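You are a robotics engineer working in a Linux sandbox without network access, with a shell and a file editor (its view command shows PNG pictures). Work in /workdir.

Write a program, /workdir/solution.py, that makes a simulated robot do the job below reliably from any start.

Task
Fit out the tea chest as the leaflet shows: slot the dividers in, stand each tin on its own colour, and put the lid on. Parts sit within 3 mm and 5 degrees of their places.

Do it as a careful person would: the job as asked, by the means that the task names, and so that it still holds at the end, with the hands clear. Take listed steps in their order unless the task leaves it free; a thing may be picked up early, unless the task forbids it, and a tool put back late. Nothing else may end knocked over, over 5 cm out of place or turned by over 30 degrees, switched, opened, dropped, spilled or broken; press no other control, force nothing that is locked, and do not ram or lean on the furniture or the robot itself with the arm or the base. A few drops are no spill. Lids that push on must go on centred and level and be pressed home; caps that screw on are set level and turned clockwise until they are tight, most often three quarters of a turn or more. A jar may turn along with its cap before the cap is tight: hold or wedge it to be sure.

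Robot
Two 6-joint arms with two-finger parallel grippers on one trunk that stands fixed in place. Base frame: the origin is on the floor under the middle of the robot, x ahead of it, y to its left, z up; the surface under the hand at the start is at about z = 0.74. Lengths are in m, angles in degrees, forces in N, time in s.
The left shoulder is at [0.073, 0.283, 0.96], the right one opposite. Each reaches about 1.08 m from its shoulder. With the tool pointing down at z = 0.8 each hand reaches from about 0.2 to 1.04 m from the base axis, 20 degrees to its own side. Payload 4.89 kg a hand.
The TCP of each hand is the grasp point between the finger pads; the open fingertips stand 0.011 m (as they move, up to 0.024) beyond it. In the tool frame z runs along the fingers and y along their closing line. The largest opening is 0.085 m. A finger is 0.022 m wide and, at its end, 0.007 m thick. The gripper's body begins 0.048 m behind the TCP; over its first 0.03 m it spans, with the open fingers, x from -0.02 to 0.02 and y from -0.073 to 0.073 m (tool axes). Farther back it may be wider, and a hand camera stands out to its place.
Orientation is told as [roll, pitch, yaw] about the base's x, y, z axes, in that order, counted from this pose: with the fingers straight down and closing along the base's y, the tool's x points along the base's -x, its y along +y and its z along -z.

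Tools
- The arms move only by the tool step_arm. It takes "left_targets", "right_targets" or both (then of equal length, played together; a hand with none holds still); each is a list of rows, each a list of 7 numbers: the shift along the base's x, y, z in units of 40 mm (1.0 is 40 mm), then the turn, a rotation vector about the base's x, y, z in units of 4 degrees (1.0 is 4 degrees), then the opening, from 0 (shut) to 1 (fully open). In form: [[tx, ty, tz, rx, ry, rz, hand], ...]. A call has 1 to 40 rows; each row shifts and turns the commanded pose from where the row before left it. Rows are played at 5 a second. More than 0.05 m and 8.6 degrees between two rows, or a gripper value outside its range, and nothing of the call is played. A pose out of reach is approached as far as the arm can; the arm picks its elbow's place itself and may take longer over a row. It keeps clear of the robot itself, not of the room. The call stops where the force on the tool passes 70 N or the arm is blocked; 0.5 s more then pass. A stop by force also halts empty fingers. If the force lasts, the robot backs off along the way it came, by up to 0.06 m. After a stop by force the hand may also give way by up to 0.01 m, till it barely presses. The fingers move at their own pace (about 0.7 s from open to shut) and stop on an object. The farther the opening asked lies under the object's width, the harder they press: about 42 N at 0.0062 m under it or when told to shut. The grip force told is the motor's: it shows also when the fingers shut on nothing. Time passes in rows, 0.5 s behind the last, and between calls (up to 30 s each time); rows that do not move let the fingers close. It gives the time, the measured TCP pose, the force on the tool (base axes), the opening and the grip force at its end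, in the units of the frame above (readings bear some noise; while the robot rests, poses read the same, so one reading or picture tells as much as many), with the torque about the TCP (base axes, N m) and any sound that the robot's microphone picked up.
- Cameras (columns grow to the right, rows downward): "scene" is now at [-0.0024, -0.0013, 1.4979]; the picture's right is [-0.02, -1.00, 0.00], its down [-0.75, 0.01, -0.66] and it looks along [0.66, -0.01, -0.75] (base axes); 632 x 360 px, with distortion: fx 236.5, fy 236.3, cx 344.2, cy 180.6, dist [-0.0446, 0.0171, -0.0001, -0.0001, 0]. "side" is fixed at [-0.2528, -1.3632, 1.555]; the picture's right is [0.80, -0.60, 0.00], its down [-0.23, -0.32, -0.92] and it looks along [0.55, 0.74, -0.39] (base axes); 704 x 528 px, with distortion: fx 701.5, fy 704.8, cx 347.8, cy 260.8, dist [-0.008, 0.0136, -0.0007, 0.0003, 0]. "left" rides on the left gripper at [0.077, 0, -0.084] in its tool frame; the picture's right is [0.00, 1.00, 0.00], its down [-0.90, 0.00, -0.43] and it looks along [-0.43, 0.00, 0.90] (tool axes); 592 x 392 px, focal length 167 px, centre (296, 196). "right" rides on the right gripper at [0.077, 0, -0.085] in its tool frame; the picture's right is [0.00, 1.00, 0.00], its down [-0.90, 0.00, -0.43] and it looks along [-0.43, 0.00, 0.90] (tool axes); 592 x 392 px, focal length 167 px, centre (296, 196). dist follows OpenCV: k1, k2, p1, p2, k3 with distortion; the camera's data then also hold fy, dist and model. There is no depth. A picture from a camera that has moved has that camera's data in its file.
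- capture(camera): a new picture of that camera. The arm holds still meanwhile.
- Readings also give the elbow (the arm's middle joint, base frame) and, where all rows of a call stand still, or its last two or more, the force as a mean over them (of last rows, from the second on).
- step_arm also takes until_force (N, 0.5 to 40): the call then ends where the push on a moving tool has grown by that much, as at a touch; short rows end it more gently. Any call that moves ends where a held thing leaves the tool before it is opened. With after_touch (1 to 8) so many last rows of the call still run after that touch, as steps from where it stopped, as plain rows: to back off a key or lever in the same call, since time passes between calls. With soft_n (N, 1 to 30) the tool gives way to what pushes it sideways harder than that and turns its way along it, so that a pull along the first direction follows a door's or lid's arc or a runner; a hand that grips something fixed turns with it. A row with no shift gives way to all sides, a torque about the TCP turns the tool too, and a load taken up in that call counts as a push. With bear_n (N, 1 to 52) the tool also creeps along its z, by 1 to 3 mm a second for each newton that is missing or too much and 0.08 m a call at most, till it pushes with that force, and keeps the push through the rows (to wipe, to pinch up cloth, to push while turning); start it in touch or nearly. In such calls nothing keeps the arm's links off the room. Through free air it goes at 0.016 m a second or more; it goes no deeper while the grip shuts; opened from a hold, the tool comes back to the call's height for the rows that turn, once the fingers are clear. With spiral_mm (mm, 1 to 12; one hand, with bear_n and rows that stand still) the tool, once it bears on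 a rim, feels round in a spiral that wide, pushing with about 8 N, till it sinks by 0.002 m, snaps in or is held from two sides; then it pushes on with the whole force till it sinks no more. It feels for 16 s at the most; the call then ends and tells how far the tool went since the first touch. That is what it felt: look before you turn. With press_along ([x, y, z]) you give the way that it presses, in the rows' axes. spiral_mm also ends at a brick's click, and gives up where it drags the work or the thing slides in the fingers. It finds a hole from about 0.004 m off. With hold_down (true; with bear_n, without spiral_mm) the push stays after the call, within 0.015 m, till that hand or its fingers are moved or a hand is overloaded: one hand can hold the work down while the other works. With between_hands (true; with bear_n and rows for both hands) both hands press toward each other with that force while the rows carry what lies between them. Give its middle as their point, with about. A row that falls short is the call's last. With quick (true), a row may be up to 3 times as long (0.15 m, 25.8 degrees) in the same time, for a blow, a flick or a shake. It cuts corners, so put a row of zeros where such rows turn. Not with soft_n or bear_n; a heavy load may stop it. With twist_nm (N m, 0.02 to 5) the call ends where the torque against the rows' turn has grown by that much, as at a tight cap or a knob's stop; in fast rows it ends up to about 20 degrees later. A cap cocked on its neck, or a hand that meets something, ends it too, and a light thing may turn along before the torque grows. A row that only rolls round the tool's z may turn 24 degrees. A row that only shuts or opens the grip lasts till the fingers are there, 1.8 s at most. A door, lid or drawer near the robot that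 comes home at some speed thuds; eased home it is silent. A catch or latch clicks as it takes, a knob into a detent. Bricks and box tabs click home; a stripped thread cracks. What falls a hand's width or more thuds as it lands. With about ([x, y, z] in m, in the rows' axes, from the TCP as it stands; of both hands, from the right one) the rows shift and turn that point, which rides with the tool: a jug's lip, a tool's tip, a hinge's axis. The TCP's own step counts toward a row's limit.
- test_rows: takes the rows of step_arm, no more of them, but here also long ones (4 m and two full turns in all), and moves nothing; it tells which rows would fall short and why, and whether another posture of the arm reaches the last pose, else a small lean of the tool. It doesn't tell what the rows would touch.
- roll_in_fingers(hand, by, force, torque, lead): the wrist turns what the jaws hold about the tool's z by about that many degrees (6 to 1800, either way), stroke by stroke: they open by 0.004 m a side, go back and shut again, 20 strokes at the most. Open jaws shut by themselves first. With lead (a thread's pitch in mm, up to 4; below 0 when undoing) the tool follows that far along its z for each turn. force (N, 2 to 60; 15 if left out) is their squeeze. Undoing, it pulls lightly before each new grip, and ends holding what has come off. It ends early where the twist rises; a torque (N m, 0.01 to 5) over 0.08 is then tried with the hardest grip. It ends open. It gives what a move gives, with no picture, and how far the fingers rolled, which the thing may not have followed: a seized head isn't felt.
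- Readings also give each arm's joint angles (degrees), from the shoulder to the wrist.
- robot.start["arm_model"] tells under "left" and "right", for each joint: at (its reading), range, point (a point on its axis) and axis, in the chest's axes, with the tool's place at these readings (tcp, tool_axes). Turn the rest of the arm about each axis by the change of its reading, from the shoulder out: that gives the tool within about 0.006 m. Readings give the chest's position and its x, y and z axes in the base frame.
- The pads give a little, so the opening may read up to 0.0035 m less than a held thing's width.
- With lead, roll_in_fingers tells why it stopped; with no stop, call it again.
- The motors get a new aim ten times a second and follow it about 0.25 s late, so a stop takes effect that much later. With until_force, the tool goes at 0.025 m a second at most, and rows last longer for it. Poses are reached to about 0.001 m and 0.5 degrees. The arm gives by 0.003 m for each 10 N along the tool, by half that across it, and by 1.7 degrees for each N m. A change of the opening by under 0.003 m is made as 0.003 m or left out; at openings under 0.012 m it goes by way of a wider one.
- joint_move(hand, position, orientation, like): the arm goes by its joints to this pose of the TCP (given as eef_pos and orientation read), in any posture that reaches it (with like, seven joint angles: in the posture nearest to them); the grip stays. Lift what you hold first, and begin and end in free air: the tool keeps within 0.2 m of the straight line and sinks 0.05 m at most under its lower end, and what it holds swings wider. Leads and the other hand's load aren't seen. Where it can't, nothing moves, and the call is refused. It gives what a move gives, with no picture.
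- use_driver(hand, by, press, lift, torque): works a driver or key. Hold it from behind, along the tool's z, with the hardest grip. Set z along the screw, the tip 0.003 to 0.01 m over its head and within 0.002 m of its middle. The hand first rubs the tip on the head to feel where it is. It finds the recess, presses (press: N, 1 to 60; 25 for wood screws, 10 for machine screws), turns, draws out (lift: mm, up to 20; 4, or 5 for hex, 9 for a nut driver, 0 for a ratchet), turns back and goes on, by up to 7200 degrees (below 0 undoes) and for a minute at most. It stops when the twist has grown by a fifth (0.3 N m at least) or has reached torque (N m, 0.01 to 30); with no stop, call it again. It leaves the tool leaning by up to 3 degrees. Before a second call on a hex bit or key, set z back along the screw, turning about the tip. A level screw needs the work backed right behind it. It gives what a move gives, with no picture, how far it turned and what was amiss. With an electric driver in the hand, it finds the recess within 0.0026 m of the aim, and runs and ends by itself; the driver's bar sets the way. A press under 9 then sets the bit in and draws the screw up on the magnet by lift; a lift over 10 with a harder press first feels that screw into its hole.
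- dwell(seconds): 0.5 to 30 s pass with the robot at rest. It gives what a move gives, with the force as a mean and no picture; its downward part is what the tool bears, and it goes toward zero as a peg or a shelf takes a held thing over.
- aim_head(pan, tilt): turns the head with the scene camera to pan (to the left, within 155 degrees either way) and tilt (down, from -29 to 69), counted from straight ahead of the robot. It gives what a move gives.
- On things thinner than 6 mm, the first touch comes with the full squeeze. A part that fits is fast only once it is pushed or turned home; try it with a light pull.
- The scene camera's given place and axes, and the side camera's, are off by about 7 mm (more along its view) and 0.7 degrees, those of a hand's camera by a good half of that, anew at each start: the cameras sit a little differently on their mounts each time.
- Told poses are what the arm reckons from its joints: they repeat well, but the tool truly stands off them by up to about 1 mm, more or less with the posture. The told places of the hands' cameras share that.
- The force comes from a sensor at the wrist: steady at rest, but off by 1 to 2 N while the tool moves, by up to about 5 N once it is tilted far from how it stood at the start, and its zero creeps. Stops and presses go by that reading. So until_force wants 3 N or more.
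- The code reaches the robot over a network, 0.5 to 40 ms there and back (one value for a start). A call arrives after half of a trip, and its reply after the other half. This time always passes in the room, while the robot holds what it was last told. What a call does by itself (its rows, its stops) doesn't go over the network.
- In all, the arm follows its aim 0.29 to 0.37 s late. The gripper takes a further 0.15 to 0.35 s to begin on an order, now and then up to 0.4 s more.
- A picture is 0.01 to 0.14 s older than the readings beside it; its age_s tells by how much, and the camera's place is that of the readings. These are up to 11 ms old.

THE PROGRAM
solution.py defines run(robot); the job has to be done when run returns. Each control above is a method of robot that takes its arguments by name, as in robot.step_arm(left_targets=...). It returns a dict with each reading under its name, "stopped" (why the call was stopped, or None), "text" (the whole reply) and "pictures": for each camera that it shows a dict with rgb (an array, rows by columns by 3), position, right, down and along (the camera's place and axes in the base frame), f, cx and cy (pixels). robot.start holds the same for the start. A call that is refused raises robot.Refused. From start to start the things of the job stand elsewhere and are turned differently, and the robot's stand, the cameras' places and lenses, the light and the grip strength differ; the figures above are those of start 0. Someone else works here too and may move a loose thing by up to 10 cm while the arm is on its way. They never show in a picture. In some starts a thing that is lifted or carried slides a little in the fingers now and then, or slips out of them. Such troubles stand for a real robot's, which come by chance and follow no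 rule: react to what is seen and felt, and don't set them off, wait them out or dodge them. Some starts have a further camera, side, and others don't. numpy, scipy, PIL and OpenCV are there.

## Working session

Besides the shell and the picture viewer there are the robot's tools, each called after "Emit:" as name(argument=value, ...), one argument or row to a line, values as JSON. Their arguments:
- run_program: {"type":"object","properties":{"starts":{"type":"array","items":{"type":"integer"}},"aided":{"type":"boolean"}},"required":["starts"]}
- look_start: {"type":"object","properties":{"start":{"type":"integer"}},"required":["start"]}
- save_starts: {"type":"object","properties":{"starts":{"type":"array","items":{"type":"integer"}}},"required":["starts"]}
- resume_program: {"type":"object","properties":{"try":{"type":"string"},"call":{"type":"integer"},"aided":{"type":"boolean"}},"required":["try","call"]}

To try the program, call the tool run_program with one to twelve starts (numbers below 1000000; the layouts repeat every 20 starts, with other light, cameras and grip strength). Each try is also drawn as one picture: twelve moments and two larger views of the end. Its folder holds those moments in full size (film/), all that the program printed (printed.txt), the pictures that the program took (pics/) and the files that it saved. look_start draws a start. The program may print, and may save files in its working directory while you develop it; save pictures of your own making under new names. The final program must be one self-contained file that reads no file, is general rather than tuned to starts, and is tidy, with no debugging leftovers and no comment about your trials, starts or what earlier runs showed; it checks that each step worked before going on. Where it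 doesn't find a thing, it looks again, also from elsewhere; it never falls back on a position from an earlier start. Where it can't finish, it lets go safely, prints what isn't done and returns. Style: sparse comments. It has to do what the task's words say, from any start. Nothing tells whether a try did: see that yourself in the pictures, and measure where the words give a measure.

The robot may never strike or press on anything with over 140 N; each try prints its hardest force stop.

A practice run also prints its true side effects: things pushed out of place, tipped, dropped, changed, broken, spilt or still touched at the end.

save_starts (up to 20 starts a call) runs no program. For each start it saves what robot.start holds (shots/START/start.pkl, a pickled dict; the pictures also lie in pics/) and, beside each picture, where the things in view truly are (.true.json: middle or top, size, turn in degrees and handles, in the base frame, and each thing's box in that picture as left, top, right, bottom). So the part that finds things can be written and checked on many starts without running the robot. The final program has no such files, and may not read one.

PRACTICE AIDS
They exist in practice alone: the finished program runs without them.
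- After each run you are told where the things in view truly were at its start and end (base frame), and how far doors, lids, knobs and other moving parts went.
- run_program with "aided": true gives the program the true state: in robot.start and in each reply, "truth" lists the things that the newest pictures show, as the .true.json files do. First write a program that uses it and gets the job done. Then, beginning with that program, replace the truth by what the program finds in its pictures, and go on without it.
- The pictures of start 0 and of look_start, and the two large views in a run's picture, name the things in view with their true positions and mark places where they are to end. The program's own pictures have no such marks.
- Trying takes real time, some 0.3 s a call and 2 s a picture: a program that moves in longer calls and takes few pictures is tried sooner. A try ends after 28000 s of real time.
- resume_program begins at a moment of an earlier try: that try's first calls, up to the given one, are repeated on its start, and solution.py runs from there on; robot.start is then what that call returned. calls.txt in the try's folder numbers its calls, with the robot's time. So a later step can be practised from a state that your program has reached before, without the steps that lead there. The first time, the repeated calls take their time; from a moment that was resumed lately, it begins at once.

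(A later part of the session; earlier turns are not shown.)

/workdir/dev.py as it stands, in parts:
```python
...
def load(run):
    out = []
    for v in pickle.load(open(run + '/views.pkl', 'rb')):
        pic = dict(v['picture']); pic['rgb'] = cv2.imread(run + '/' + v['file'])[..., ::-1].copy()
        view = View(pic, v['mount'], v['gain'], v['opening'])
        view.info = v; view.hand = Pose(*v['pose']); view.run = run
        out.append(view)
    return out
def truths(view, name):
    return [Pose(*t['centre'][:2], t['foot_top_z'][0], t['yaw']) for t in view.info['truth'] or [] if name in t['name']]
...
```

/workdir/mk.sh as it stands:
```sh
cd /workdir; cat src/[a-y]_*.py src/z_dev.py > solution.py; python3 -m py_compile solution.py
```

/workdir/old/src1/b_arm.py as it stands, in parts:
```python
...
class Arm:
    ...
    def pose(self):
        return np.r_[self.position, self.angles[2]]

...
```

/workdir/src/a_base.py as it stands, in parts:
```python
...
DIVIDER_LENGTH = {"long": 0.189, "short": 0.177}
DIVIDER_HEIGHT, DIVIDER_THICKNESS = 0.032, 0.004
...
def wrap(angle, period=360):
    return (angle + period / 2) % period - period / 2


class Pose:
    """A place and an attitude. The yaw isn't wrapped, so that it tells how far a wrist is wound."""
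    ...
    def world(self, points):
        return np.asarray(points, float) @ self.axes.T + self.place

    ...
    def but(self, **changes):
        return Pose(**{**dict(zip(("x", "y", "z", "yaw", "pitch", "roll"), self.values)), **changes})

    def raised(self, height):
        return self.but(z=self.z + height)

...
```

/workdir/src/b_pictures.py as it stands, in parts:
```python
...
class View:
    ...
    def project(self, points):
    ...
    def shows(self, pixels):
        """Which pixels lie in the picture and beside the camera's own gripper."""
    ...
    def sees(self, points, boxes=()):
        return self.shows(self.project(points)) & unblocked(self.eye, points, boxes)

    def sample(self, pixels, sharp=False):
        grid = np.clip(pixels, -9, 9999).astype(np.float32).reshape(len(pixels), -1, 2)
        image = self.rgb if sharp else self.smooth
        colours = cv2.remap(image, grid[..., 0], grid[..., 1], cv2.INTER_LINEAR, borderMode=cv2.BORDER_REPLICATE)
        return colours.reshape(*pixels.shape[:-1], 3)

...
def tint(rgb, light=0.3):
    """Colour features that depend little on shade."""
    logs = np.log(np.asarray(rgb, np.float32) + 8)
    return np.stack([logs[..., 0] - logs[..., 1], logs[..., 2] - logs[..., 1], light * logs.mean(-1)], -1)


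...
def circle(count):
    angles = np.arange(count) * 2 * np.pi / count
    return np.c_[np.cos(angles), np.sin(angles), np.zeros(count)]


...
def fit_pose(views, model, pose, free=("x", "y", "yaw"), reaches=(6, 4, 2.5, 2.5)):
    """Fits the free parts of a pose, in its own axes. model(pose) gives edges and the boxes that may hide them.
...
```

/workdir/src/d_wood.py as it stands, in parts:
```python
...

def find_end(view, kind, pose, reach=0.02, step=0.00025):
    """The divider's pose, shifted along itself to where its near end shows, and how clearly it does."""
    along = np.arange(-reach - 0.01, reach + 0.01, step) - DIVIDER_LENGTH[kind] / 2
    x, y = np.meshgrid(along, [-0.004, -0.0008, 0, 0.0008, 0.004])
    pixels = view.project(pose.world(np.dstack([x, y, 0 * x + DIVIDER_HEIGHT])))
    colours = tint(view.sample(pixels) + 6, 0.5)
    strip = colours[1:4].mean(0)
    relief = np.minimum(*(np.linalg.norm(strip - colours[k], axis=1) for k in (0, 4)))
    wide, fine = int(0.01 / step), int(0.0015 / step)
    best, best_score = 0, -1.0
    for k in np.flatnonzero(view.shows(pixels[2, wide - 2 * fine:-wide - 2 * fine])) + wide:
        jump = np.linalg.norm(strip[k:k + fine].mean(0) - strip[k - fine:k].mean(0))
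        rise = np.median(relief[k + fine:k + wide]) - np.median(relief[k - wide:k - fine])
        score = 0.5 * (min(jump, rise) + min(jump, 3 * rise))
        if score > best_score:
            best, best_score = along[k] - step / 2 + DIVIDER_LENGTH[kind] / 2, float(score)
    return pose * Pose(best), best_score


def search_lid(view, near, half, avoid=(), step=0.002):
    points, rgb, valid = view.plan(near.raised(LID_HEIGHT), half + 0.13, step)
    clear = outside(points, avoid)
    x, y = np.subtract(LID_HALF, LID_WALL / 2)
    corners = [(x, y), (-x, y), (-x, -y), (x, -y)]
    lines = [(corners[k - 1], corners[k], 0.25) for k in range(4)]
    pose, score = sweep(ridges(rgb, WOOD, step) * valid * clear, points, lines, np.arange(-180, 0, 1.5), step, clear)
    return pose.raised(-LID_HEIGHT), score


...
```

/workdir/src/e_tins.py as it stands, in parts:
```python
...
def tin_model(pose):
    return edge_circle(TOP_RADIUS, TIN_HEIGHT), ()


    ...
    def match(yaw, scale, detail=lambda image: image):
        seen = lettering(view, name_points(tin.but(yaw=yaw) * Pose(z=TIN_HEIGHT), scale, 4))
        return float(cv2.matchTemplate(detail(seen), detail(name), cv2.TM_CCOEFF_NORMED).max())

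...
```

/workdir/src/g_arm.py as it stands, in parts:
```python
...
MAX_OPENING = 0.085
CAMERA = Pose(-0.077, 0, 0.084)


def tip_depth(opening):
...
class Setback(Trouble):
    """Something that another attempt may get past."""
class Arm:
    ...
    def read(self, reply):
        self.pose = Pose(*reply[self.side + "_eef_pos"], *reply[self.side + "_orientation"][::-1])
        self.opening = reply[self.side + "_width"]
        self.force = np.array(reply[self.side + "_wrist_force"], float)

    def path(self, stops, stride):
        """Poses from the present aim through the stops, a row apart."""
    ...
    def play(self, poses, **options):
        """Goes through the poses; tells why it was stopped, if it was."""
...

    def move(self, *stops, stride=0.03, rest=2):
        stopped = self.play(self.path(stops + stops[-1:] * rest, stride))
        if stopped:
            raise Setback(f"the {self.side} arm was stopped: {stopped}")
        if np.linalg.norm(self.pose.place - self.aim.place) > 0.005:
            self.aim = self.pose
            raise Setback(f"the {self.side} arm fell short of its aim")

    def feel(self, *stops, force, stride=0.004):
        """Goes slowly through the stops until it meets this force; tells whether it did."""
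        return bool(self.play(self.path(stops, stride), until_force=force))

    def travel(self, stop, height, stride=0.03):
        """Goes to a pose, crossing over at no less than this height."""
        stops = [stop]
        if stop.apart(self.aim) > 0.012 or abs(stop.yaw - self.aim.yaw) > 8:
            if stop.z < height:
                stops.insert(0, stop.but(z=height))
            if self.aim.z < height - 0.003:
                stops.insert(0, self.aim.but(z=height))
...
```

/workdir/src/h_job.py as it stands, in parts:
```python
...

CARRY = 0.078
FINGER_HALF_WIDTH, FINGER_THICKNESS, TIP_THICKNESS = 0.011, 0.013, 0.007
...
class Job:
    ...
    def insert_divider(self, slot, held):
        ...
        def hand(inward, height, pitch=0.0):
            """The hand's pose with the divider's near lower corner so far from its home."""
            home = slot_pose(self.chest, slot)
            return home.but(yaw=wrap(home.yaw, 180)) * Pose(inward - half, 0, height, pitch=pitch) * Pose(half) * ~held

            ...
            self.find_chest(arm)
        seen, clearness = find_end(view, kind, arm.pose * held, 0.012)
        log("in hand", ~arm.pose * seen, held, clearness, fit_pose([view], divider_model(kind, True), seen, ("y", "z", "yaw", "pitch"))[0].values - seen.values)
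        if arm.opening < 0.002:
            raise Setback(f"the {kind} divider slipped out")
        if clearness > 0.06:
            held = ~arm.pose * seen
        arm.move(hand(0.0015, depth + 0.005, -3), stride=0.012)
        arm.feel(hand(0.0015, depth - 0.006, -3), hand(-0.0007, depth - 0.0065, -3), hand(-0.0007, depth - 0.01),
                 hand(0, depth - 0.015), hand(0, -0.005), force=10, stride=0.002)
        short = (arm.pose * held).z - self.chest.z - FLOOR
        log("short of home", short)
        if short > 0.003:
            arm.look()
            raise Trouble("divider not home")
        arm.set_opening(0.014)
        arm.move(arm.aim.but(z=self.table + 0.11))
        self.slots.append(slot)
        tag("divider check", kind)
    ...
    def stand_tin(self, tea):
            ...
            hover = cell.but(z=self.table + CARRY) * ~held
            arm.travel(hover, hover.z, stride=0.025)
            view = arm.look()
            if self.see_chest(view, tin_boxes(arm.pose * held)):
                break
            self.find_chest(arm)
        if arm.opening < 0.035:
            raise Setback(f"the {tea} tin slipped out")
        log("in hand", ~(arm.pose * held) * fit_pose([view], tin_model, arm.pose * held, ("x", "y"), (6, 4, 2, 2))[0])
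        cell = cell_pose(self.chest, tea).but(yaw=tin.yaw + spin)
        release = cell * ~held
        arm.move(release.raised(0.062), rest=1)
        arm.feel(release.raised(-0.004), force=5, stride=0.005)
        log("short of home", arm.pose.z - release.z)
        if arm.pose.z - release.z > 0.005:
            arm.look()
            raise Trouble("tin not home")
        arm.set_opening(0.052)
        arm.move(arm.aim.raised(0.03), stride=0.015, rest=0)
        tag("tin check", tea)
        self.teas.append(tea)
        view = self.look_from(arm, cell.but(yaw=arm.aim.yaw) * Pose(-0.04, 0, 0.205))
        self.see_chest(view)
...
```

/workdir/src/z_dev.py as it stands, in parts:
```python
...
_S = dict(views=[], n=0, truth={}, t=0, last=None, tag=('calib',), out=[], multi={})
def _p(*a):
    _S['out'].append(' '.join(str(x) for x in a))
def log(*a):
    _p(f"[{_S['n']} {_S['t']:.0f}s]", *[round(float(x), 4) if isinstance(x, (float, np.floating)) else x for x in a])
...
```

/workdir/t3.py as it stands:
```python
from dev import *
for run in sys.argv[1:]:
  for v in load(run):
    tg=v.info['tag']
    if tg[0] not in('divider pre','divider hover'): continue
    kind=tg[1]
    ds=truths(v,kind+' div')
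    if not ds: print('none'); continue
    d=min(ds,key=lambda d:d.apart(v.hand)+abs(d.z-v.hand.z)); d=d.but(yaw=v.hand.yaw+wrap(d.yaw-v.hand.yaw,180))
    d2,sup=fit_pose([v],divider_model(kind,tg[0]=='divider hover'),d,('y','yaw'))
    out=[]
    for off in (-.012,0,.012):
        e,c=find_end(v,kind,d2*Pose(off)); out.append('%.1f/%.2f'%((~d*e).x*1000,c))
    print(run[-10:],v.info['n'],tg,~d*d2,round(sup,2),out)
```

```bash
cd /workdir && python3 - <<'E'
p='src/d_wood.py'; s=open(p).read()
old=s[s.index("def find_end"):s.index("def search_lid")]
new='''def find_end(view, kind, pose, reach=0.02, step=0.00025):
    """The divider's pose, shifted along itself to where its near end shows, and how clearly it does."""
    along = np.arange(-reach - 0.01, reach + 0.01, step) - DIVIDER_LENGTH[kind] / 2
    x, y = np.meshgrid(along, [-0.004, -0.0008, 0, 0.0008, 0.004])
    pixels = view.project(pose.world(np.dstack([x, y, 0 * x + DIVIDER_HEIGHT])))
    colours = tint(view.sample(pixels) + 6, 0.5)
    strip = colours[1:4].mean(0)
    relief = np.tanh(np.minimum(*(np.linalg.norm(strip - colours[k], axis=1) for k in (0, 4))) / 0.15)
    wide, fine = int(0.01 / step), int(0.0015 / step)
    best, best_score = 0, -1.0
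    for k in np.flatnonzero(view.shows(pixels[2, wide - 2 * fine:-wide - 2 * fine])) + wide:
        jump = np.tanh(np.linalg.norm(strip[k:k + fine].mean(0) - strip[k - fine:k].mean(0)) / 0.4)
        rise = min(relief[k:k + span].mean() - relief[k - span:k].mean() for span in (2 * fine, wide))
        if jump * rise > best_score:
            best, best_score = along[k] - step / 2 + DIVIDER_LENGTH[kind] / 2, float(jump * rise)
    return pose * Pose(best), best_score


'''
open(p,'w').write(s.replace(old,new))
E
sed -i "s/for off in (-.012,0,.012)/for off in (0,)/" t3.py
python3 t3.py runs/009_start5 runs/010_start[0-5] | sed "s/divider //; s/['(),]//g; s/<.*>//" | awk '{printf "%s %s %s %s %s;  ", substr($1,10),$2,$3,$4,$6; if(NR%4==0) print ""}'
```

```text
5 29 pre long [-0.1/0.33];  5 31 pre long [-0.1/0.20];  5 38 hover long [-0.4/0.28];  5 48 pre long [0.6/0.31];  
5 55 hover long [0.1/0.27];  5 65 pre short [0.1/0.44];  5 71 pre short [0.1/0.53];  5 78 pre short [-0.4/0.48];  
5 85 pre short [-0.1/0.46];  5 92 pre short [-0.1/0.48];  5 99 hover short [0.1/0.43];  5 109 pre short [-0.4/0.45];  
5 116 hover short [0.9/0.34];  0 29 pre long [-0.6/0.22];  0 35 hover long [-0.6/0.62];  0 47 pre long [0.1/0.16];  
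0 53 hover long [-1.1/0.65];  0 63 pre short [-0.9/0.52];  0 69 hover short [0.4/0.40];  0 79 pre short [-1.1/0.48];  
0 85 pre short [-1.1/0.48];  0 92 hover short [0.1/0.45];  1 29 pre long [-0.4/0.31];  1 35 hover long [-0.1/0.46];  
1 45 pre long [-0.4/0.29];  1 51 hover long [-0.4/0.22];  1 54 hover long [-4.4/0.77];  2 29 pre long [-0.1/0.30];  
2 35 hover long [0.6/0.56];  2 45 pre long [0.1/0.16];  2 51 hover long [0.9/0.48];  2 54 hover long [-1.4/0.41];  
3 29 pre long [0.9/0.18];  3 35 hover long [-0.4/0.34];  3 45 pre long [0.4/0.16];  3 51 hover long [-0.1/0.21];  
3 61 pre short [-0.9/0.48];  3 67 hover short [-0.6/0.30];  3 77 pre short [-0.4/0.40];  3 83 pre short [-0.1/0.41];  
3 90 hover short [0.1/0.34];  4 29 pre long [-0.6/0.19];  4 35 hover long [-0.1/0.33];  4 45 pre long [-0.4/0.19];  
4 51 hover long [-0.1/0.16];  4 54 hover long [-5.6/0.76];  5 29 pre long [-0.1/0.35];  5 35 hover long [0.1/0.40];  
5 45 pre long [0.6/0.18];  5 51 hover long [0.1/0.57];  5 61 pre short [-0.1/0.39];  5 67 pre short [0.1/0.50];  
5 73 pre short [0.1/0.47];  5 80 hover short [0.4/0.44];  5 90 pre short [-0.1/0.44];  5 96 hover short [-0.4/0.28];  
5 99 hover short [0.4/0.27];  
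```

```bash
cd /workdir && cat > t4.py <<'E'
from dev import *
ims=[]
for run in sys.argv[1:]:
  for v in load(run):
    tg=v.info['tag']
    if tg[0]!='tin hover': continue
    ts=[t for t in truths(v,tg[1]+' tin')]
    if not ts: continue
    t=ts[0]
    a=t.but(yaw=v.hand.yaw)
    p1,s1=fit_pose([v],tin_model,a,('x','y'),(6,4,2,2))
    p2,s2=fit_pose([v],tin_model,a,('x','y','z'),(6,4,2,2))
    p3,s3=fit_pose([v],tin_model,a,('x','y','z','pitch'),(6,4,2,2))
    print(run[-6:],v.info['n'],tg[1],'true in hand',~v.hand*a,~a*p1,round(s1,2),~a*p2,round(s2,2),~a*p3,round(s3,2))
    if len(ims)<4:
        S=3.4; im=cv2.resize(np.clip(v.picture['rgb'][...,::-1]*1.6,0,255).astype(np.uint8),None,fx=S,fy=S,interpolation=cv2.INTER_CUBIC)
        e=tin_model(a)[0]; pts=p2.world(e[:,:3]); ok=v.sees(pts)
        for q,o in zip(v.project(pts),ok): cv2.circle(im,tuple(((q+.5)*S).astype(int).tolist()),1,(0,255,255) if o else (0,0,255),-1)
        ims.append(im[::-1,::-1][int(60*S):int(260*S),int(226*S):int(366*S)])
cv2.imwrite('v/a.png',np.hstack(ims))
E
python3 t4.py runs/010_start3 runs/010_start0
```

```text
start3 108 camomile true in hand <-0.4 -0.8 -60.6 | -0.0 0.1 -0.1> <0.5 0.0 0.0 | 0.0 0.0 0.0> 1.0 <-0.3 0.3 1.0 | 0.0 0.0 0.0> 1.0 <1.0 0.2 0.3 | 0.0 -0.7 0.0> 1.0
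start3 123 ginger true in hand <-0.5 -0.2 -61.3 | 0.0 0.0 0.1> <-0.9 -0.7 0.0 | 0.0 0.0 0.0> 0.97 <-1.1 -0.7 0.2 | 0.0 0.0 0.0> 0.97 <0.3 -0.7 -0.6 | 0.0 -0.8 -0.0> 0.97
start3 138 rooibos true in hand <-0.2 -0.4 -61.9 | -0.0 0.1 -0.3> <-0.2 -0.9 0.0 | 0.0 0.0 0.0> 0.94 <-0.9 -0.5 1.0 | 0.0 0.0 0.0> 0.97 <1.7 -0.6 -0.5 | 0.0 -1.3 -0.0> 0.97
start3 153 assam true in hand <-0.6 -0.6 -61.1 | 0.0 0.1 0.1> <0.3 -0.4 0.0 | 0.0 0.0 0.0> 0.89 <-0.6 -0.2 1.2 | 0.0 0.0 0.0> 0.89 <0.1 -0.2 0.8 | 0.0 -0.4 -0.0> 0.89
start3 168 sencha true in hand <2.6 -0.2 -59.9 | -0.0 0.1 -0.2> <0.3 -0.9 0.0 | 0.0 0.0 0.0> 0.82 <4.1 -0.7 -2.8 | 0.0 0.0 0.0> 0.92 <1.3 -0.7 -1.2 | 0.0 1.4 0.0> 0.92
start3 183 mint true in hand <-2.9 0.1 -62.4 | 0.0 0.0 -0.1> <-0.8 -1.2 0.0 | 0.0 0.0 0.0> 0.94 <-1.3 -1.1 0.7 | 0.0 0.0 0.0> 1.0 <1.2 -1.2 -0.8 | 0.0 -1.4 0.0> 0.97
start3 205 oolong true in hand <-1.9 -0.1 -61.3 | 0.0 0.1 -0.0> <0.7 -0.8 0.0 | 0.0 0.0 0.0> 0.54 <4.0 -0.9 -2.9 | 0.0 0.0 0.0> 0.78 <2.2 -0.9 -1.8 | 0.0 0.9 -0.0> 0.83
start3 220 rose true in hand <-3.0 -0.4 -61.0 | 0.0 0.3 -0.0> <-0.0 -0.4 0.0 | 0.0 0.0 0.0> 0.52 <-2.1 -0.0 3.2 | 0.0 0.0 0.0> 0.94 <-4.3 -0.0 4.5 | 0.0 1.2 -0.0> 0.94
start3 235 berry true in hand <3.5 -0.6 -60.9 | 0.0 0.0 0.0> <2.0 0.7 0.0 | 0.0 0.0 0.0> 0.65 <2.3 0.6 -0.5 | 0.0 0.0 0.0> 0.62 <7.9 1.2 -3.2 | 0.0 -2.9 -0.0> 0.62
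start0 110 camomile true in hand <-0.4 -0.0 -60.2 | -0.0 0.3 -0.1> <1.2 1.3 0.0 | 0.0 0.0 0.0> 0.76 <3.3 0.6 -2.4 | 0.0 0.0 0.0> 0.97 <1.1 0.7 -1.0 | 0.0 1.1 -0.0> 1.0
start0 125 ginger true in hand <-1.6 0.4 -60.7 | 0.0 0.1 0.4> <0.1 -0.5 0.0 | 0.0 0.0 0.0> 0.94 <0.0 -0.5 0.1 | 0.0 0.0 0.0> 0.94 <1.9 -0.5 -1.1 | 0.0 -1.0 -0.0> 0.92
start0 140 rooibos true in hand <0.0 -0.0 -61.9 | 0.0 0.2 0.4> <0.1 1.1 0.0 | 0.0 0.0 0.0> 0.63 <2.9 -0.0 -3.1 | 0.0 0.0 0.0> 0.97 <6.3 -0.1 -5.1 | 0.0 -1.8 0.0> 0.92
start0 155 assam true in hand <-6.0 0.1 -62.0 | 0.0 6.2 0.1> <0.2 1.0 0.0 | 0.0 0.0 0.0> 0.72 <2.9 0.4 -2.2 | 0.0 0.0 0.0> 0.9 <3.3 0.4 -2.4 | 0.0 -0.2 0.0> 0.9
start0 170 sencha true in hand <0.5 0.3 -61.3 | 0.0 0.0 0.2> <-0.1 -0.7 0.0 | 0.0 0.0 0.0> 0.94 <3.9 -0.8 -3.3 | 0.0 0.0 0.0> 0.84 <-0.4 -0.8 -0.6 | 0.0 2.1 -0.0> 0.89
start0 185 mint true in hand <-0.3 0.0 -61.5 | 0.0 0.3 0.4> <-0.2 -0.4 0.0 | 0.0 0.0 0.0> 0.89 <2.8 -0.6 -2.5 | 0.0 0.0 0.0> 0.82 <-6.7 -0.5 3.7 | 0.0 4.7 -0.0> 0.89
start0 200 oolong true in hand <0.7 -0.4 -60.5 | 0.0 0.5 0.3> <1.2 1.9 0.0 | 0.0 0.0 0.0> 0.92 <2.6 1.4 -1.8 | 0.0 0.0 0.0> 1.0 <3.1 1.4 -2.0 | 0.0 -0.2 0.0> 1.0
start0 215 rose true in hand <-8.2 0.1 -61.1 | -0.0 6.3 -0.2> <0.8 -0.1 0.0 | 0.0 0.0 0.0> 0.83 <3.4 -0.7 -2.1 | 0.0 0.0 0.0> 0.89 <2.4 -0.6 -1.6 | 0.0 0.4 -0.0> 0.89
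```

View /workdir/v/a.png

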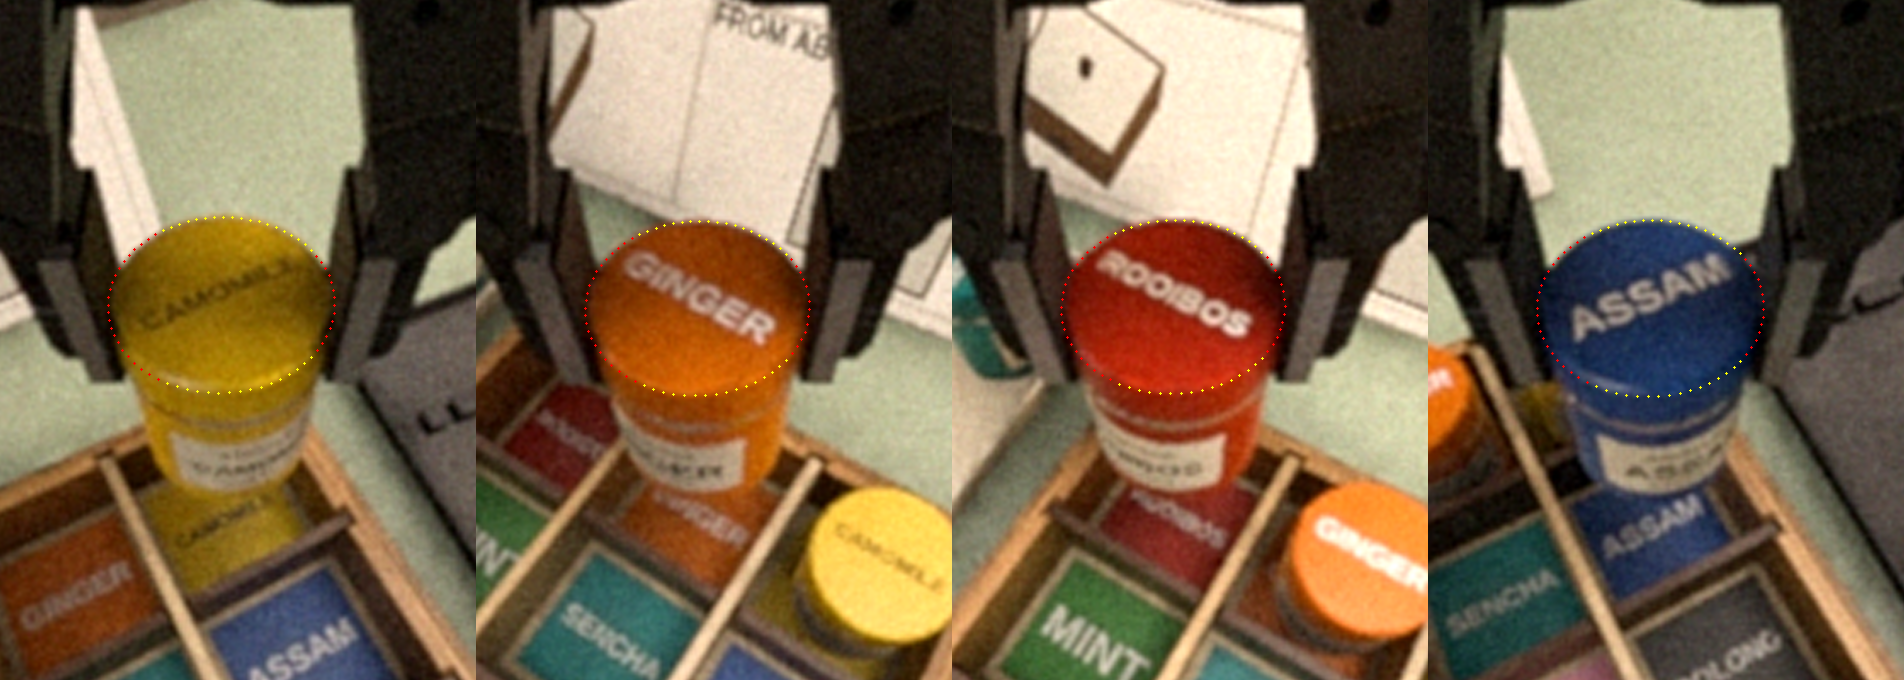

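```bash
cd /workdir && python3 - <<'E'
p='src/g_arm.py'; s=open(p).read()
old=s[s.index("    def move("):s.index("    def feel(")]
new='''    def move(self, *stops, stride=0.03, rest=2):
        """Goes through the stops in free air. Resting at the last, it also makes up for any drift of the aim."""
        for _ in range(3):
            stopped = self.play(self.path(stops + stops[-1:] * rest, stride))
            if stopped:
                raise Setback(f"the {self.side} arm was stopped: {stopped}")
            miss = self.pose.values - self.aim.values
            miss[3] = wrap(miss[3])
            if np.linalg.norm(miss[:3]) > 0.006:
                self.aim = Pose(*self.aim.values + miss)
                raise Setback(f"the {self.side} arm fell short of its aim")
            if not rest:
                return
            drift = miss - np.clip(miss, -RESOLUTION, RESOLUTION)
            self.aim, stops = Pose(*self.aim.values + drift), stops[-1:]
            if (np.abs(drift) < 0.6 * RESOLUTION).all():
                return

'''
s=s.replace(old,new)
s=s.replace("CAMERA = Pose(-0.077, 0, 0.084)\n","CAMERA = Pose(-0.077, 0, 0.084)\nRESOLUTION = np.array([0.00045] * 3 + [0.3] * 3)\n")
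open(p,'w').write(s)
p='src/h_job.py'; s=open(p).read()
old=s[s.index("        arm.feel(hand(0.0015, depth - 0.006"):s.index("        short = (arm.pose * held)")]
new='''        arm.feel(hand(0.0015, depth - 0.005, -3), hand(0.0015, depth - 0.005, -1), hand(-0.0005, depth - 0.0052, -0.7),
                 hand(-0.002, depth - 0.0055, -0.5), hand(0, depth - 0.008), hand(0, depth - 0.018), hand(0, -0.005), force=12, stride=0.0015)
'''
s=s.replace(old,new)
s=s.replace("CARRY = 0.078","CARRY = 0.085")
s=s.replace("""        log("in hand", ~(arm.pose * held) * fit_pose([view], tin_model, arm.pose * held, ("x", "y"), (6, 4, 2, 2))[0])""","""        log("in hand", ~(arm.pose * held).but(yaw=arm.pose.yaw) * fit_pose([view], tin_model, (arm.pose * held).but(yaw=arm.pose.yaw), ("x", "y"), (6, 4, 2, 2))[0])""")
s=s.replace("if arm.pose.z - release.z > 0.005:","if arm.pose.z - release.z > 0.02:")
s=s.replace("arm.move(release.raised(0.062), rest=1)","arm.move(release.raised(0.066))")
open(p,'w').write(s)
p='src/z_dev.py'; s=open(p).read()
s+='''
def _inhand(arm):
    best = None
    for t in _S['last'] or []:
        if any(w in t['name'] for w in ('tin', 'divider', 'lid')):
            p = ~arm.pose * Pose(*t['centre'], t['yaw'])
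            if np.linalg.norm(p.place) < 0.07 and (best is None or np.linalg.norm(p.place) < np.linalg.norm(best[0].place)): best = p, t
    return best
_play3 = Arm.play
def _play4(self, poses, **k):
    r = _play3(self, poses, **k)
    if self.asked_opening == 0:
        b = _inhand(self)
        _p('        HELD', b and (b[1]['name'], b[0], 'tilt', b[1]['tilt']))
    return r
Arm.play = _play4
'''
open(p,'w').write(s)
E
sh mk.sh
```

```text
(no output)
```

Emit:
run_program(
  starts=[1,2,4,5,6,7,8,9],
  aided=true,
)

```text
start 1: the program ran to its end; ended at 585 s after 344 calls; force stops 0; side effects: none; picture: runs/012_start1/film.png
truly, at the start (base frame, m): tea chest middle [0.65, 0.083, 0.761], turned -90.0 degrees; long divider middle [0.693, -0.101, 0.76], turned -11.0 degrees; short divider middle [0.683, -0.156, 0.76], turned -11.0 degrees; long divider middle [0.688, -0.128, 0.76], turned -11.0 degrees; short divider middle [0.678, -0.183, 0.76], turned -11.0 degrees; rooibos tin middle [0.627, 0.276, 0.772], turned -104.0 degrees; ginger tin middle [0.565, 0.439, 0.772], turned -121.0 degrees; camomile tin middle [0.712, 0.346, 0.772], turned -70.0 degrees; mint tin middle [0.549, 0.284, 0.772], turned -87.0 degrees; sencha tin middle [0.705, 0.269, 0.772], turned -121.0 degrees; assam tin middle [0.642, 0.432, 0.772], turned -70.0 degrees; berry tin middle [0.557, 0.362, 0.772], turned -104.0 degrees; rose tin middle [0.72, 0.424, 0.772], turned -87.0 degrees; oolong tin middle [0.635, 0.354, 0.772], turned -121.0 degrees; glazed lid middle [0.655, -0.302, 0.776], turned -101.0 degrees; cream tray middle [0.635, 0.354, 0.747], turned -96.0 degrees
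truly, at the end (base frame, m): tea chest middle [0.651, 0.083, 0.761], turned -90.0 degrees; long divider middle [0.622, 0.083, 0.764], turned -90.0 degrees; short divider middle [0.651, 0.052, 0.764], turned 0.0 degrees; long divider middle [0.68, 0.083, 0.764], turned -90.0 degrees; short divider middle [0.651, 0.114, 0.764], turned 0.0 degrees; rooibos tin middle [0.71, 0.146, 0.776], turned -90.0 degrees; ginger tin middle [0.71, 0.084, 0.776], turned -93.0 degrees; camomile tin middle [0.709, 0.021, 0.776], turned -90.0 degrees; mint tin middle [0.652, 0.146, 0.776], turned -90.0 degrees; sencha tin middle [0.652, 0.084, 0.776], turned -90.0 degrees; assam tin middle [0.651, 0.021, 0.776], turned -90.0 degrees; berry tin middle [0.594, 0.146, 0.776], turned -90.0 degrees; rose tin middle [0.593, 0.083, 0.776], turned -90.0 degrees; oolong tin middle [0.593, 0.021, 0.776], turned -90.0 degrees; glazed lid middle [0.651, 0.083, 0.806], turned -90.0 degrees; cream tray middle [0.635, 0.354, 0.747], turned -96.0 degrees
END calls 344 cpu 39

start 2: the program ran to its end; ended at 443 s after 250 calls; force stops 0; side effects: none; picture: runs/012_start2/film.png
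truly, at the start (base frame, m): tea chest middle [0.643, 0.003, 0.761], turned 172.0 degrees; long divider middle [0.679, -0.172, 0.76], turned -4.0 degrees; short divider middle [0.675, -0.228, 0.76], turned -4.0 degrees; long divider middle [0.677, -0.2, 0.76], turned -4.0 degrees; short divider middle [0.673, -0.256, 0.76], turned -4.0 degrees; rooibos tin middle [0.696, 0.206, 0.772], turned -106.0 degrees; ginger tin middle [0.641, 0.372, 0.772], turned -123.0 degrees; camomile tin middle [0.784, 0.272, 0.772], turned -72.0 degrees; mint tin middle [0.619, 0.217, 0.772], turned -89.0 degrees; sencha tin middle [0.794, 0.186, 0.772], turned -88.0 degrees; assam tin middle [0.718, 0.36, 0.772], turned -72.0 degrees; berry tin middle [0.55, 0.264, 0.768], turned 169.0 degrees; rose tin middle [0.796, 0.349, 0.772], turned -89.0 degrees; oolong tin middle [0.682, 0.281, 0.772], turned 157.0 degrees; glazed lid middle [0.665, -0.377, 0.776], turned -94.0 degrees; black tray middle [0.669, -0.317, 0.747], turned -94.0 degrees
truly, at the end (base frame, m): tea chest middle [0.643, 0.003, 0.761], turned 172.0 degrees; long divider middle [0.647, 0.031, 0.764], turned -8.0 degrees; short divider middle [0.612, 0.006, 0.764], turned 82.0 degrees; long divider middle [0.639, -0.026, 0.764], turned -7.0 degrees; short divider middle [0.674, -0.002, 0.764], turned 83.0 degrees; rooibos tin middle [0.696, -0.065, 0.776], turned 172.0 degrees; ginger tin middle [0.636, -0.055, 0.776], turned 173.0 degrees; camomile tin middle [0.573, -0.048, 0.776], turned 173.0 degrees; mint tin middle [0.704, -0.007, 0.776], turned 173.0 degrees; sencha tin middle [0.643, 0.002, 0.776], turned 172.0 degrees; assam tin middle [0.581, 0.01, 0.776], turned 172.0 degrees; berry tin middle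 [0.55, 0.264, 0.768], turned 169.0 degrees; rose tin middle [0.796, 0.349, 0.772], turned -89.0 degrees; oolong tin middle [0.682, 0.281, 0.772], turned 157.0 degrees; glazed lid middle [0.665, -0.381, 0.776], turned -94.0 degrees; cream tray middle [0.707, 0.283, 0.747], turned -98.0 degrees
<run_path>.Trouble: gave up
END calls 250 cpu 31

start 4: the program ran to its end; ended at 121 s after 59 calls; force stops 0; side effects: chest long0 is still touched; picture: runs/012_start4/film.png
truly, at the start (base frame, m): tea chest middle [0.541, -0.001, 0.761], turned 87.0 degrees; long divider middle [0.538, -0.176, 0.76], turned 8.0 degrees; short divider middle [0.546, -0.231, 0.76], turned 8.0 degrees; long divider middle [0.542, -0.204, 0.76], turned 8.0 degrees; short divider middle [0.549, -0.259, 0.76], turned 8.0 degrees; rooibos tin middle [0.662, 0.176, 0.772], turned -116.0 degrees; ginger tin middle [0.597, 0.347, 0.772], turned -118.0 degrees; camomile tin middle [0.766, 0.267, 0.772], turned -94.0 degrees; mint tin middle [0.59, 0.192, 0.772], turned -84.0 degrees; sencha tin middle [0.746, 0.184, 0.772], turned -118.0 degrees; assam tin middle [0.675, 0.344, 0.772], turned -67.0 degrees; berry tin middle [0.508, 0.253, 0.768], turned 1.0 degrees; rose tin middle [0.753, 0.34, 0.772], turned -84.0 degrees; oolong tin middle [0.671, 0.266, 0.772], turned -118.0 degrees; glazed lid middle [0.566, -0.379, 0.776], turned -82.0 degrees; cream tray middle [0.671, 0.266, 0.747], turned -93.0 degrees
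truly, at the end (base frame, m): tea chest middle [0.541, -0.001, 0.761], turned 87.0 degrees; long divider middle [0.571, 0.004, 0.782], turned 87.0 degrees; short divider middle [0.546, -0.231, 0.76], turned 8.0 degrees; long divider middle [0.512, 0.001, 0.764], turned 87.0 degrees; short divider middle [0.549, -0.259, 0.76], turned 8.0 degrees; rooibos tin middle [0.662, 0.176, 0.772], turned -116.0 degrees; ginger tin middle [0.597, 0.347, 0.772], turned -118.0 degrees; camomile tin middle [0.766, 0.267, 0.772], turned -94.0 degrees; mint tin middle [0.59, 0.192, 0.772], turned -84.0 degrees; sencha tin middle [0.746, 0.184, 0.772], turned -118.0 degrees; assam tin middle [0.675, 0.344, 0.772], turned -67.0 degrees; berry tin middle [0.508, 0.253, 0.768], turned 1.0 degrees; rose tin middle [0.753, 0.34, 0.772], turned -84.0 degrees; oolong tin middle [0.671, 0.266, 0.772], turned -118.0 degrees; glazed lid middle [0.566, -0.379, 0.776], turned -82.0 degrees; cream tray middle [0.671, 0.266, 0.747], turned -93.0 degrees
<run_path>.Trouble: divider not home
END calls 59 cpu 14

start 5: the program ran to its end; ended at 522 s after 293 calls; force stops 0; side effects: none; picture: runs/012_start5/film.png
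truly, at the start (base frame, m): tea chest middle [0.621, 0.028, 0.761], turned -77.0 degrees; long divider middle [0.69, -0.177, 0.76], turned -6.0 degrees; short divider middle [0.685, -0.233, 0.76], turned -6.0 degrees; long divider middle [0.688, -0.205, 0.76], turned -6.0 degrees; short divider middle [0.682, -0.261, 0.76], turned -6.0 degrees; rooibos tin middle [0.509, 0.238, 0.768], turned -103.0 degrees; ginger tin middle [0.579, 0.387, 0.772], turned -115.0 degrees; camomile tin middle [0.735, 0.309, 0.772], turned -64.0 degrees; mint tin middle [0.623, 0.23, 0.772], turned -119.0 degrees; sencha tin middle [0.734, 0.231, 0.772], turned -115.0 degrees; assam tin middle [0.657, 0.387, 0.772], turned -64.0 degrees; berry tin middle [0.579, 0.309, 0.772], turned -98.0 degrees; rose tin middle [0.735, 0.387, 0.772], turned -81.0 degrees; oolong tin middle [0.657, 0.309, 0.772], turned -115.0 degrees; glazed lid middle [0.67, -0.381, 0.776], turned -96.0 degrees; black tray middle [0.676, -0.321, 0.747], turned -96.0 degrees
truly, at the end (base frame, m): tea chest middle [0.621, 0.028, 0.761], turned -77.0 degrees; long divider middle [0.593, 0.021, 0.764], turned -77.0 degrees; short divider middle [0.614, 0.058, 0.764], turned 14.0 degrees; long divider middle [0.65, 0.035, 0.764], turned -77.0 degrees; short divider middle [0.628, -0.002, 0.764], turned 14.0 degrees; rooibos tin middle [0.664, 0.101, 0.776], turned -76.0 degrees; ginger tin middle [0.677, 0.042, 0.776], turned -77.0 degrees; camomile tin middle [0.693, -0.02, 0.776], turned -76.0 degrees; mint tin middle [0.607, 0.087, 0.776], turned -77.0 degrees; sencha tin middle [0.623, 0.027, 0.776], turned -77.0 degrees; assam tin middle [0.638, -0.032, 0.776], turned -77.0 degrees; berry tin middle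 [0.55, 0.074, 0.776], turned -77.0 degrees; rose tin middle [0.568, 0.016, 0.776], turned -77.0 degrees; oolong tin middle [0.58, -0.048, 0.776], turned -77.0 degrees; glazed lid middle [0.62, 0.027, 0.806], turned -77.0 degrees; cream tray middle [0.657, 0.309, 0.747], turned -90.0 degrees
END calls 293 cpu 35

start 6: the program ran to its end; ended at 518 s after 297 calls; force stops 0; side effects: none; picture: runs/012_start6/film.png
truly, at the start (base frame, m): tea chest middle [0.636, -0.001, 0.761], turned -84.0 degrees; long divider middle [0.661, -0.172, 0.76], turned 2.0 degrees; short divider middle [0.662, -0.228, 0.76], turned 2.0 degrees; long divider middle [0.662, -0.2, 0.76], turned 2.0 degrees; short divider middle [0.663, -0.256, 0.76], turned 2.0 degrees; rooibos tin middle [0.618, 0.224, 0.772], turned -91.0 degrees; ginger tin middle [0.52, 0.368, 0.772], turned -108.0 degrees; camomile tin middle [0.685, 0.311, 0.772], turned -57.0 degrees; mint tin middle [0.54, 0.214, 0.772], turned -74.0 degrees; sencha tin middle [0.688, 0.211, 0.772], turned -42.0 degrees; assam tin middle [0.598, 0.378, 0.772], turned -57.0 degrees; berry tin middle [0.53, 0.291, 0.772], turned -91.0 degrees; rose tin middle [0.675, 0.388, 0.772], turned -74.0 degrees; oolong tin middle [0.608, 0.301, 0.772], turned -108.0 degrees; glazed lid middle [0.667, -0.377, 0.776], turned -88.0 degrees; cream tray middle [0.608, 0.301, 0.747], turned -83.0 degrees
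truly, at the end (base frame, m): tea chest middle [0.636, -0.001, 0.761], turned -84.0 degrees; long divider middle [0.608, -0.004, 0.764], turned -84.0 degrees; short divider middle [0.64, -0.032, 0.764], turned 6.0 degrees; long divider middle [0.665, 0.002, 0.764], turned -84.0 degrees; short divider middle [0.634, 0.03, 0.764], turned 6.0 degrees; rooibos tin middle [0.689, 0.067, 0.776], turned -85.0 degrees; ginger tin middle [0.695, 0.005, 0.776], turned -80.0 degrees; camomile tin middle [0.702, -0.056, 0.776], turned -85.0 degrees; mint tin middle [0.631, 0.061, 0.776], turned -83.0 degrees; sencha tin middle [0.638, -0.001, 0.776], turned -84.0 degrees; assam tin middle [0.644, -0.062, 0.776], turned -85.0 degrees; berry tin middle [0.574, 0.055, 0.776], turned -85.0 degrees; rose tin middle [0.581, -0.006, 0.776], turned -84.0 degrees; oolong tin middle [0.587, -0.069, 0.776], turned -85.0 degrees; glazed lid middle [0.637, -0.001, 0.806], turned -84.0 degrees; cream tray middle [0.608, 0.301, 0.747], turned -83.0 degrees
END calls 297 cpu 35

start 7: the program ran to its end; ended at 567 s after 323 calls; force stops 0; side effects: none; picture: runs/012_start7/film.png
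truly, at the start (base frame, m): tea chest middle [0.685, 0.091, 0.761], turned -89.0 degrees; long divider middle [0.715, -0.072, 0.76], turned -2.0 degrees; short divider middle [0.714, -0.128, 0.76], turned -2.0 degrees; long divider middle [0.714, -0.1, 0.76], turned -2.0 degrees; short divider middle [0.713, -0.156, 0.76], turned -2.0 degrees; rooibos tin middle [0.732, 0.281, 0.772], turned -94.0 degrees; ginger tin middle [0.643, 0.43, 0.772], turned -111.0 degrees; camomile tin middle [0.804, 0.364, 0.772], turned -60.0 degrees; mint tin middle [0.655, 0.275, 0.772], turned -77.0 degrees; sencha tin middle [0.81, 0.287, 0.772], turned -111.0 degrees; assam tin middle [0.721, 0.436, 0.772], turned -60.0 degrees; berry tin middle [0.649, 0.353, 0.772], turned -94.0 degrees; rose tin middle [0.799, 0.442, 0.772], turned -77.0 degrees; oolong tin middle [0.727, 0.358, 0.772], turned -111.0 degrees; glazed lid middle [0.709, -0.277, 0.776], turned -92.0 degrees; cream tray middle [0.727, 0.358, 0.747], turned -86.0 degrees
truly, at the end (base frame, m): tea chest middle [0.685, 0.091, 0.761], turned -89.0 degrees; long divider middle [0.656, 0.091, 0.764], turned -89.0 degrees; short divider middle [0.686, 0.06, 0.764], turned 1.0 degrees; long divider middle [0.714, 0.092, 0.764], turned -89.0 degrees; short divider middle [0.685, 0.122, 0.764], turned 1.0 degrees; rooibos tin middle [0.743, 0.154, 0.776], turned -89.0 degrees; ginger tin middle [0.744, 0.093, 0.776], turned -89.0 degrees; camomile tin middle [0.745, 0.03, 0.776], turned -89.0 degrees; mint tin middle [0.685, 0.153, 0.776], turned -89.0 degrees; sencha tin middle [0.687, 0.09, 0.776], turned -90.0 degrees; assam tin middle [0.687, 0.03, 0.776], turned -89.0 degrees; berry tin middle [0.628, 0.152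, 0.776], turned -89.0 degrees; rose tin middle [0.628, 0.09, 0.776], turned -89.0 degrees; oolong tin middle [0.63, 0.028, 0.776], turned -89.0 degrees; glazed lid middle [0.686, 0.09, 0.806], turned -89.0 degrees; cream tray middle [0.727, 0.358, 0.747], turned -86.0 degrees
END calls 323 cpu 39

start 8: the program ran to its end; ended at 530 s after 307 calls; force stops 0; side effects: none; picture: runs/012_start8/film.png
truly, at the start (base frame, m): tea chest middle [0.645, 0.034, 0.761], turned -96.0 degrees; long divider middle [0.574, -0.125, 0.76], turned 0.0 degrees; short divider middle [0.574, -0.181, 0.76], turned 0.0 degrees; long divider middle [0.574, -0.153, 0.76], turned 0.0 degrees; short divider middle [0.574, -0.209, 0.76], turned 0.0 degrees; rooibos tin middle [0.679, 0.226, 0.772], turned -72.0 degrees; ginger tin middle [0.575, 0.386, 0.772], turned -104.0 degrees; camomile tin middle [0.743, 0.339, 0.772], turned -53.0 degrees; mint tin middle [0.604, 0.233, 0.772], turned -70.0 degrees; sencha tin middle [0.757, 0.262, 0.772], turned -104.0 degrees; assam tin middle [0.651, 0.401, 0.772], turned -53.0 degrees; berry tin middle [0.568, 0.31, 0.772], turned 30.0 degrees; rose tin middle [0.728, 0.416, 0.772], turned -70.0 degrees; oolong tin middle [0.666, 0.324, 0.772], turned -104.0 degrees; glazed lid middle [0.575, -0.33, 0.776], turned -90.0 degrees; black tray middle [0.575, -0.27, 0.747], turned -90.0 degrees
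truly, at the end (base frame, m): tea chest middle [0.645, 0.034, 0.761], turned -96.0 degrees; long divider middle [0.616, 0.037, 0.764], turned 84.0 degrees; short divider middle [0.642, 0.003, 0.764], turned -6.0 degrees; long divider middle [0.674, 0.031, 0.764], turned 84.0 degrees; short divider middle [0.648, 0.065, 0.764], turned -6.0 degrees; rooibos tin middle [0.711, 0.088, 0.776], turned -96.0 degrees; ginger tin middle [0.705, 0.027, 0.776], turned -96.0 degrees; camomile tin middle [0.697, -0.036, 0.776], turned -97.0 degrees; mint tin middle [0.653, 0.095, 0.776], turned -96.0 degrees; sencha tin middle [0.647, 0.035, 0.776], turned -96.0 degrees; assam tin middle [0.64, -0.03, 0.776], turned -97.0 degrees; berry tin middle [0.597, 0.099, 0.776], turned -95.0 degrees; rose tin middle [0.59, 0.041, 0.776], turned -96.0 degrees; oolong tin middle [0.582, -0.023, 0.776], turned -97.0 degrees; glazed lid middle [0.644, 0.033, 0.806], turned -96.0 degrees; black tray middle [0.575, -0.27, 0.747], turned -90.0 degrees
END calls 307 cpu 34

start 9: the program ran to its end; ended at 505 s after 290 calls; force stops 0; side effects: none; picture: runs/012_start9/film.png
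truly, at the start (base frame, m): tea chest middle [0.655, 0.007, 0.761], turned -96.0 degrees; long divider middle [0.634, -0.168, 0.76], turned 0.0 degrees; short divider middle [0.633, -0.224, 0.76], turned 0.0 degrees; long divider middle [0.634, -0.196, 0.76], turned 0.0 degrees; short divider middle [0.633, -0.252, 0.76], turned 0.0 degrees; rooibos tin middle [0.688, 0.206, 0.772], turned -94.0 degrees; ginger tin middle [0.599, 0.356, 0.772], turned -111.0 degrees; camomile tin middle [0.778, 0.287, 0.772], turned -121.0 degrees; mint tin middle [0.59, 0.187, 0.772], turned -44.0 degrees; sencha tin middle [0.766, 0.212, 0.772], turned -111.0 degrees; assam tin middle [0.677, 0.362, 0.772], turned -60.0 degrees; berry tin middle [0.604, 0.278, 0.772], turned -94.0 degrees; rose tin middle [0.754, 0.367, 0.772], turned -77.0 degrees; oolong tin middle [0.682, 0.284, 0.772], turned -111.0 degrees; glazed lid middle [0.632, -0.373, 0.776], turned -90.0 degrees; cream tray middle [0.682, 0.284, 0.747], turned -86.0 degrees
truly, at the end (base frame, m): tea chest middle [0.654, 0.007, 0.761], turned -96.0 degrees; long divider middle [0.625, 0.01, 0.764], turned 84.0 degrees; short divider middle [0.65, -0.024, 0.764], turned -6.0 degrees; long divider middle [0.683, 0.004, 0.764], turned 84.0 degrees; short divider middle [0.657, 0.038, 0.764], turned -6.0 degrees; rooibos tin middle [0.719, 0.063, 0.776], turned -96.0 degrees; ginger tin middle [0.712, 0.001, 0.776], turned -96.0 degrees; camomile tin middle [0.706, -0.061, 0.776], turned -96.0 degrees; mint tin middle [0.659, 0.068, 0.776], turned -96.0 degrees; sencha tin middle [0.655, 0.007, 0.776], turned -96.0 degrees; assam tin middle [0.649, -0.055, 0.776], turned -96.0 degrees; berry tin middle [0.604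, 0.075, 0.776], turned -96.0 degrees; rose tin middle [0.596, 0.014, 0.776], turned -96.0 degrees; oolong tin middle [0.591, -0.049, 0.776], turned -96.0 degrees; glazed lid middle [0.653, 0.007, 0.806], turned -96.0 degrees; black tray middle [0.633, -0.313, 0.747], turned -90.0 degrees
END calls 290 cpu 32
```

```bash
cd /workdir && cat > dig.py <<'E'
import sys,re,numpy as np
for run in sys.argv[1:]:
    L=open(run+'/log.txt').read().split('\n')
    print('==',run)
    prev=None; n=0; checks=[]
    for l in L:
        m=re.match(r'   (\d+) [lr] ',l)
        if m: n=int(m.group(1))
        if 'SETBACK' in l or 'Trouble' in l and 'raise' not in l or 'Error' in l or 'NOTE' in l: print('  ',l[:150])
        if m and 'stopped' in l and 'TOUCH' not in l: print('  ',l[:330])
        if 'HELD' in l:
            m=re.search(r"'(.*?)', <(.*?) \|.*'tilt', (\S+)\)",l)
            cur=(m.group(1),np.array(m.group(2).split(),float),float(m.group(3))) if m else None
            if prev and cur and prev[0]==cur[0] and n-prev[3]<4 and (np.linalg.norm(prev[1]-cur[1])>2.5): print('   slide at',n,prev[:3],'->',cur)
            if prev and not cur and n-prev[3]<4: print('   lost at',n,prev[:3])
            prev=cur and (*cur,n)
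        m=re.search(r'short of home (\S+)',l)
        if m and abs(float(m.group(1)))>0.0015: print('  ',l)
        m=re.search(r'\] check (\w+) (.*)',l)
        if m:
            if 'None' in l: checks.append(m.group(1)[:3]+':None')
            else:
                v=[float(a) for a in re.findall(r'-?\d+\.\d+',m.group(2))]
                checks.append('%s:%.1f/%.0f'%(m.group(1)[:3],np.hypot(v[0],v[1]),v[3]))
    print('   checks',' '.join(checks))
E
python3 dig.py runs/012_*
```

```text
== runs/012_start1
   [121 221s] SETBACK there is no room beside the short divider
   slide at 171 ('ginger tin', array([  0.5,  -1.1, -32.5]), 0.0) -> ('ginger tin', array([ -1.5,  -0.3, -37.1]), 0.0)
   slide at 176 ('ginger tin', array([ -1. ,  -0.7, -36.6]), 0.0) -> ('ginger tin', array([ -1.2,  -0.6, -39.5]), 0.0)
   [176 322s] short of home 0.0062
      188 l 13r [0.6305, 0.2724, 0.8857] [0.0, 0.0, 20.6] w 0.0104 1.4 F [-0.1, -0.1, -0.1] [0.01, -0.01, -0.01] stopped in row 5 (left hand): the held thing left the tool; the commanded pose is now the measured one ERR 0.0 0.0 0.0 0.0 0.0 0.0
   lost at 188 ('rooibos tin', array([ -1.1,  -0.6, -32.2]), 0.0)
   [188 339s] SETBACK the left arm was stopped: stopped in row 5 (left hand): the held thing left the tool; the commanded pose is now the measured one
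   [260 450s] SETBACK the oolong tin has been moved
   [267 458s] SETBACK the oolong tin has been moved
   slide at 296 ('rose tin', array([  1.6,  -0.3, -32.6]), 0.0) -> ('rose tin', array([  1. ,  -1.5, -36.7]), 0.0)
   [300 513s] short of home 0.0032
   checks cam:0.9/0 gin:0.7/-3 roo:1.3/0 ass:0.6/0 sen:0.8/0 min:1.4/0 ool:0.5/0 ros:1.3/0 ber:1.4/0 lid:0.9/0
== runs/012_start2
   [225 414s] SETBACK the oolong tin has been moved
   [232 422s] SETBACK the oolong tin has been moved
   [241 432s] SETBACK the oolong tin has been moved
   [248 440s] SETBACK the oolong tin has been moved
   <run_path>.Trouble: gave up
   checks cam:1.7/1 gin:0.4/1 roo:1.4/-0 ass:1.1/-0 sen:0.7/-0 min:1.1/1
== runs/012_start4
   [58 121s] short of home 0.0167
   <run_path>.Trouble: divider not home
   checks 
== runs/012_start5
   checks cam:1.4/0 gin:0.9/-0 roo:1.0/0 ass:2.6/-0 sen:1.7/-0 min:1.7/-0 ool:2.9/0 ros:3.0/-1 ber:1.0/-0 lid:0.2/0
== runs/012_start6
   [291 509s] short of home 0.0033
   checks cam:0.9/-1 gin:0.7/4 roo:1.0/-0 ass:0.9/-1 sen:1.5/-0 min:0.7/1 ool:2.0/-0 ros:2.3/-0 ber:1.6/-0 lid:1.8/0
== runs/012_start7
   [72 147s] SETBACK the short divider isn't where it was seen
   [124 229s] SETBACK there is no room beside the short divider
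   checks cam:0.3/0 gin:0.6/-1 roo:1.4/-1 ass:0.6/0 sen:1.7/-0 min:0.8/-0 ool:1.9/-0 ros:0.4/0 ber:1.3/-1 lid:0.8/-0
== runs/012_start8
   [139 259s] short of home -0.0022
   [156 289s] short of home -0.0016
   checks cam:1.2/0 gin:0.9/1 roo:0.6/0 ass:1.9/0 sen:0.6/0 min:0.2/0 ool:1.6/-1 ros:1.2/0 ber:2.8/1 lid:0.3/-0
== runs/012_start9
   checks cam:0.6/0 gin:0.6/0 roo:0.5/0 ass:1.2/0 sen:1.7/0 min:0.9/0 ool:1.7/-1 ros:1.0/0 ber:1.4/0 lid:0.6/-0
```

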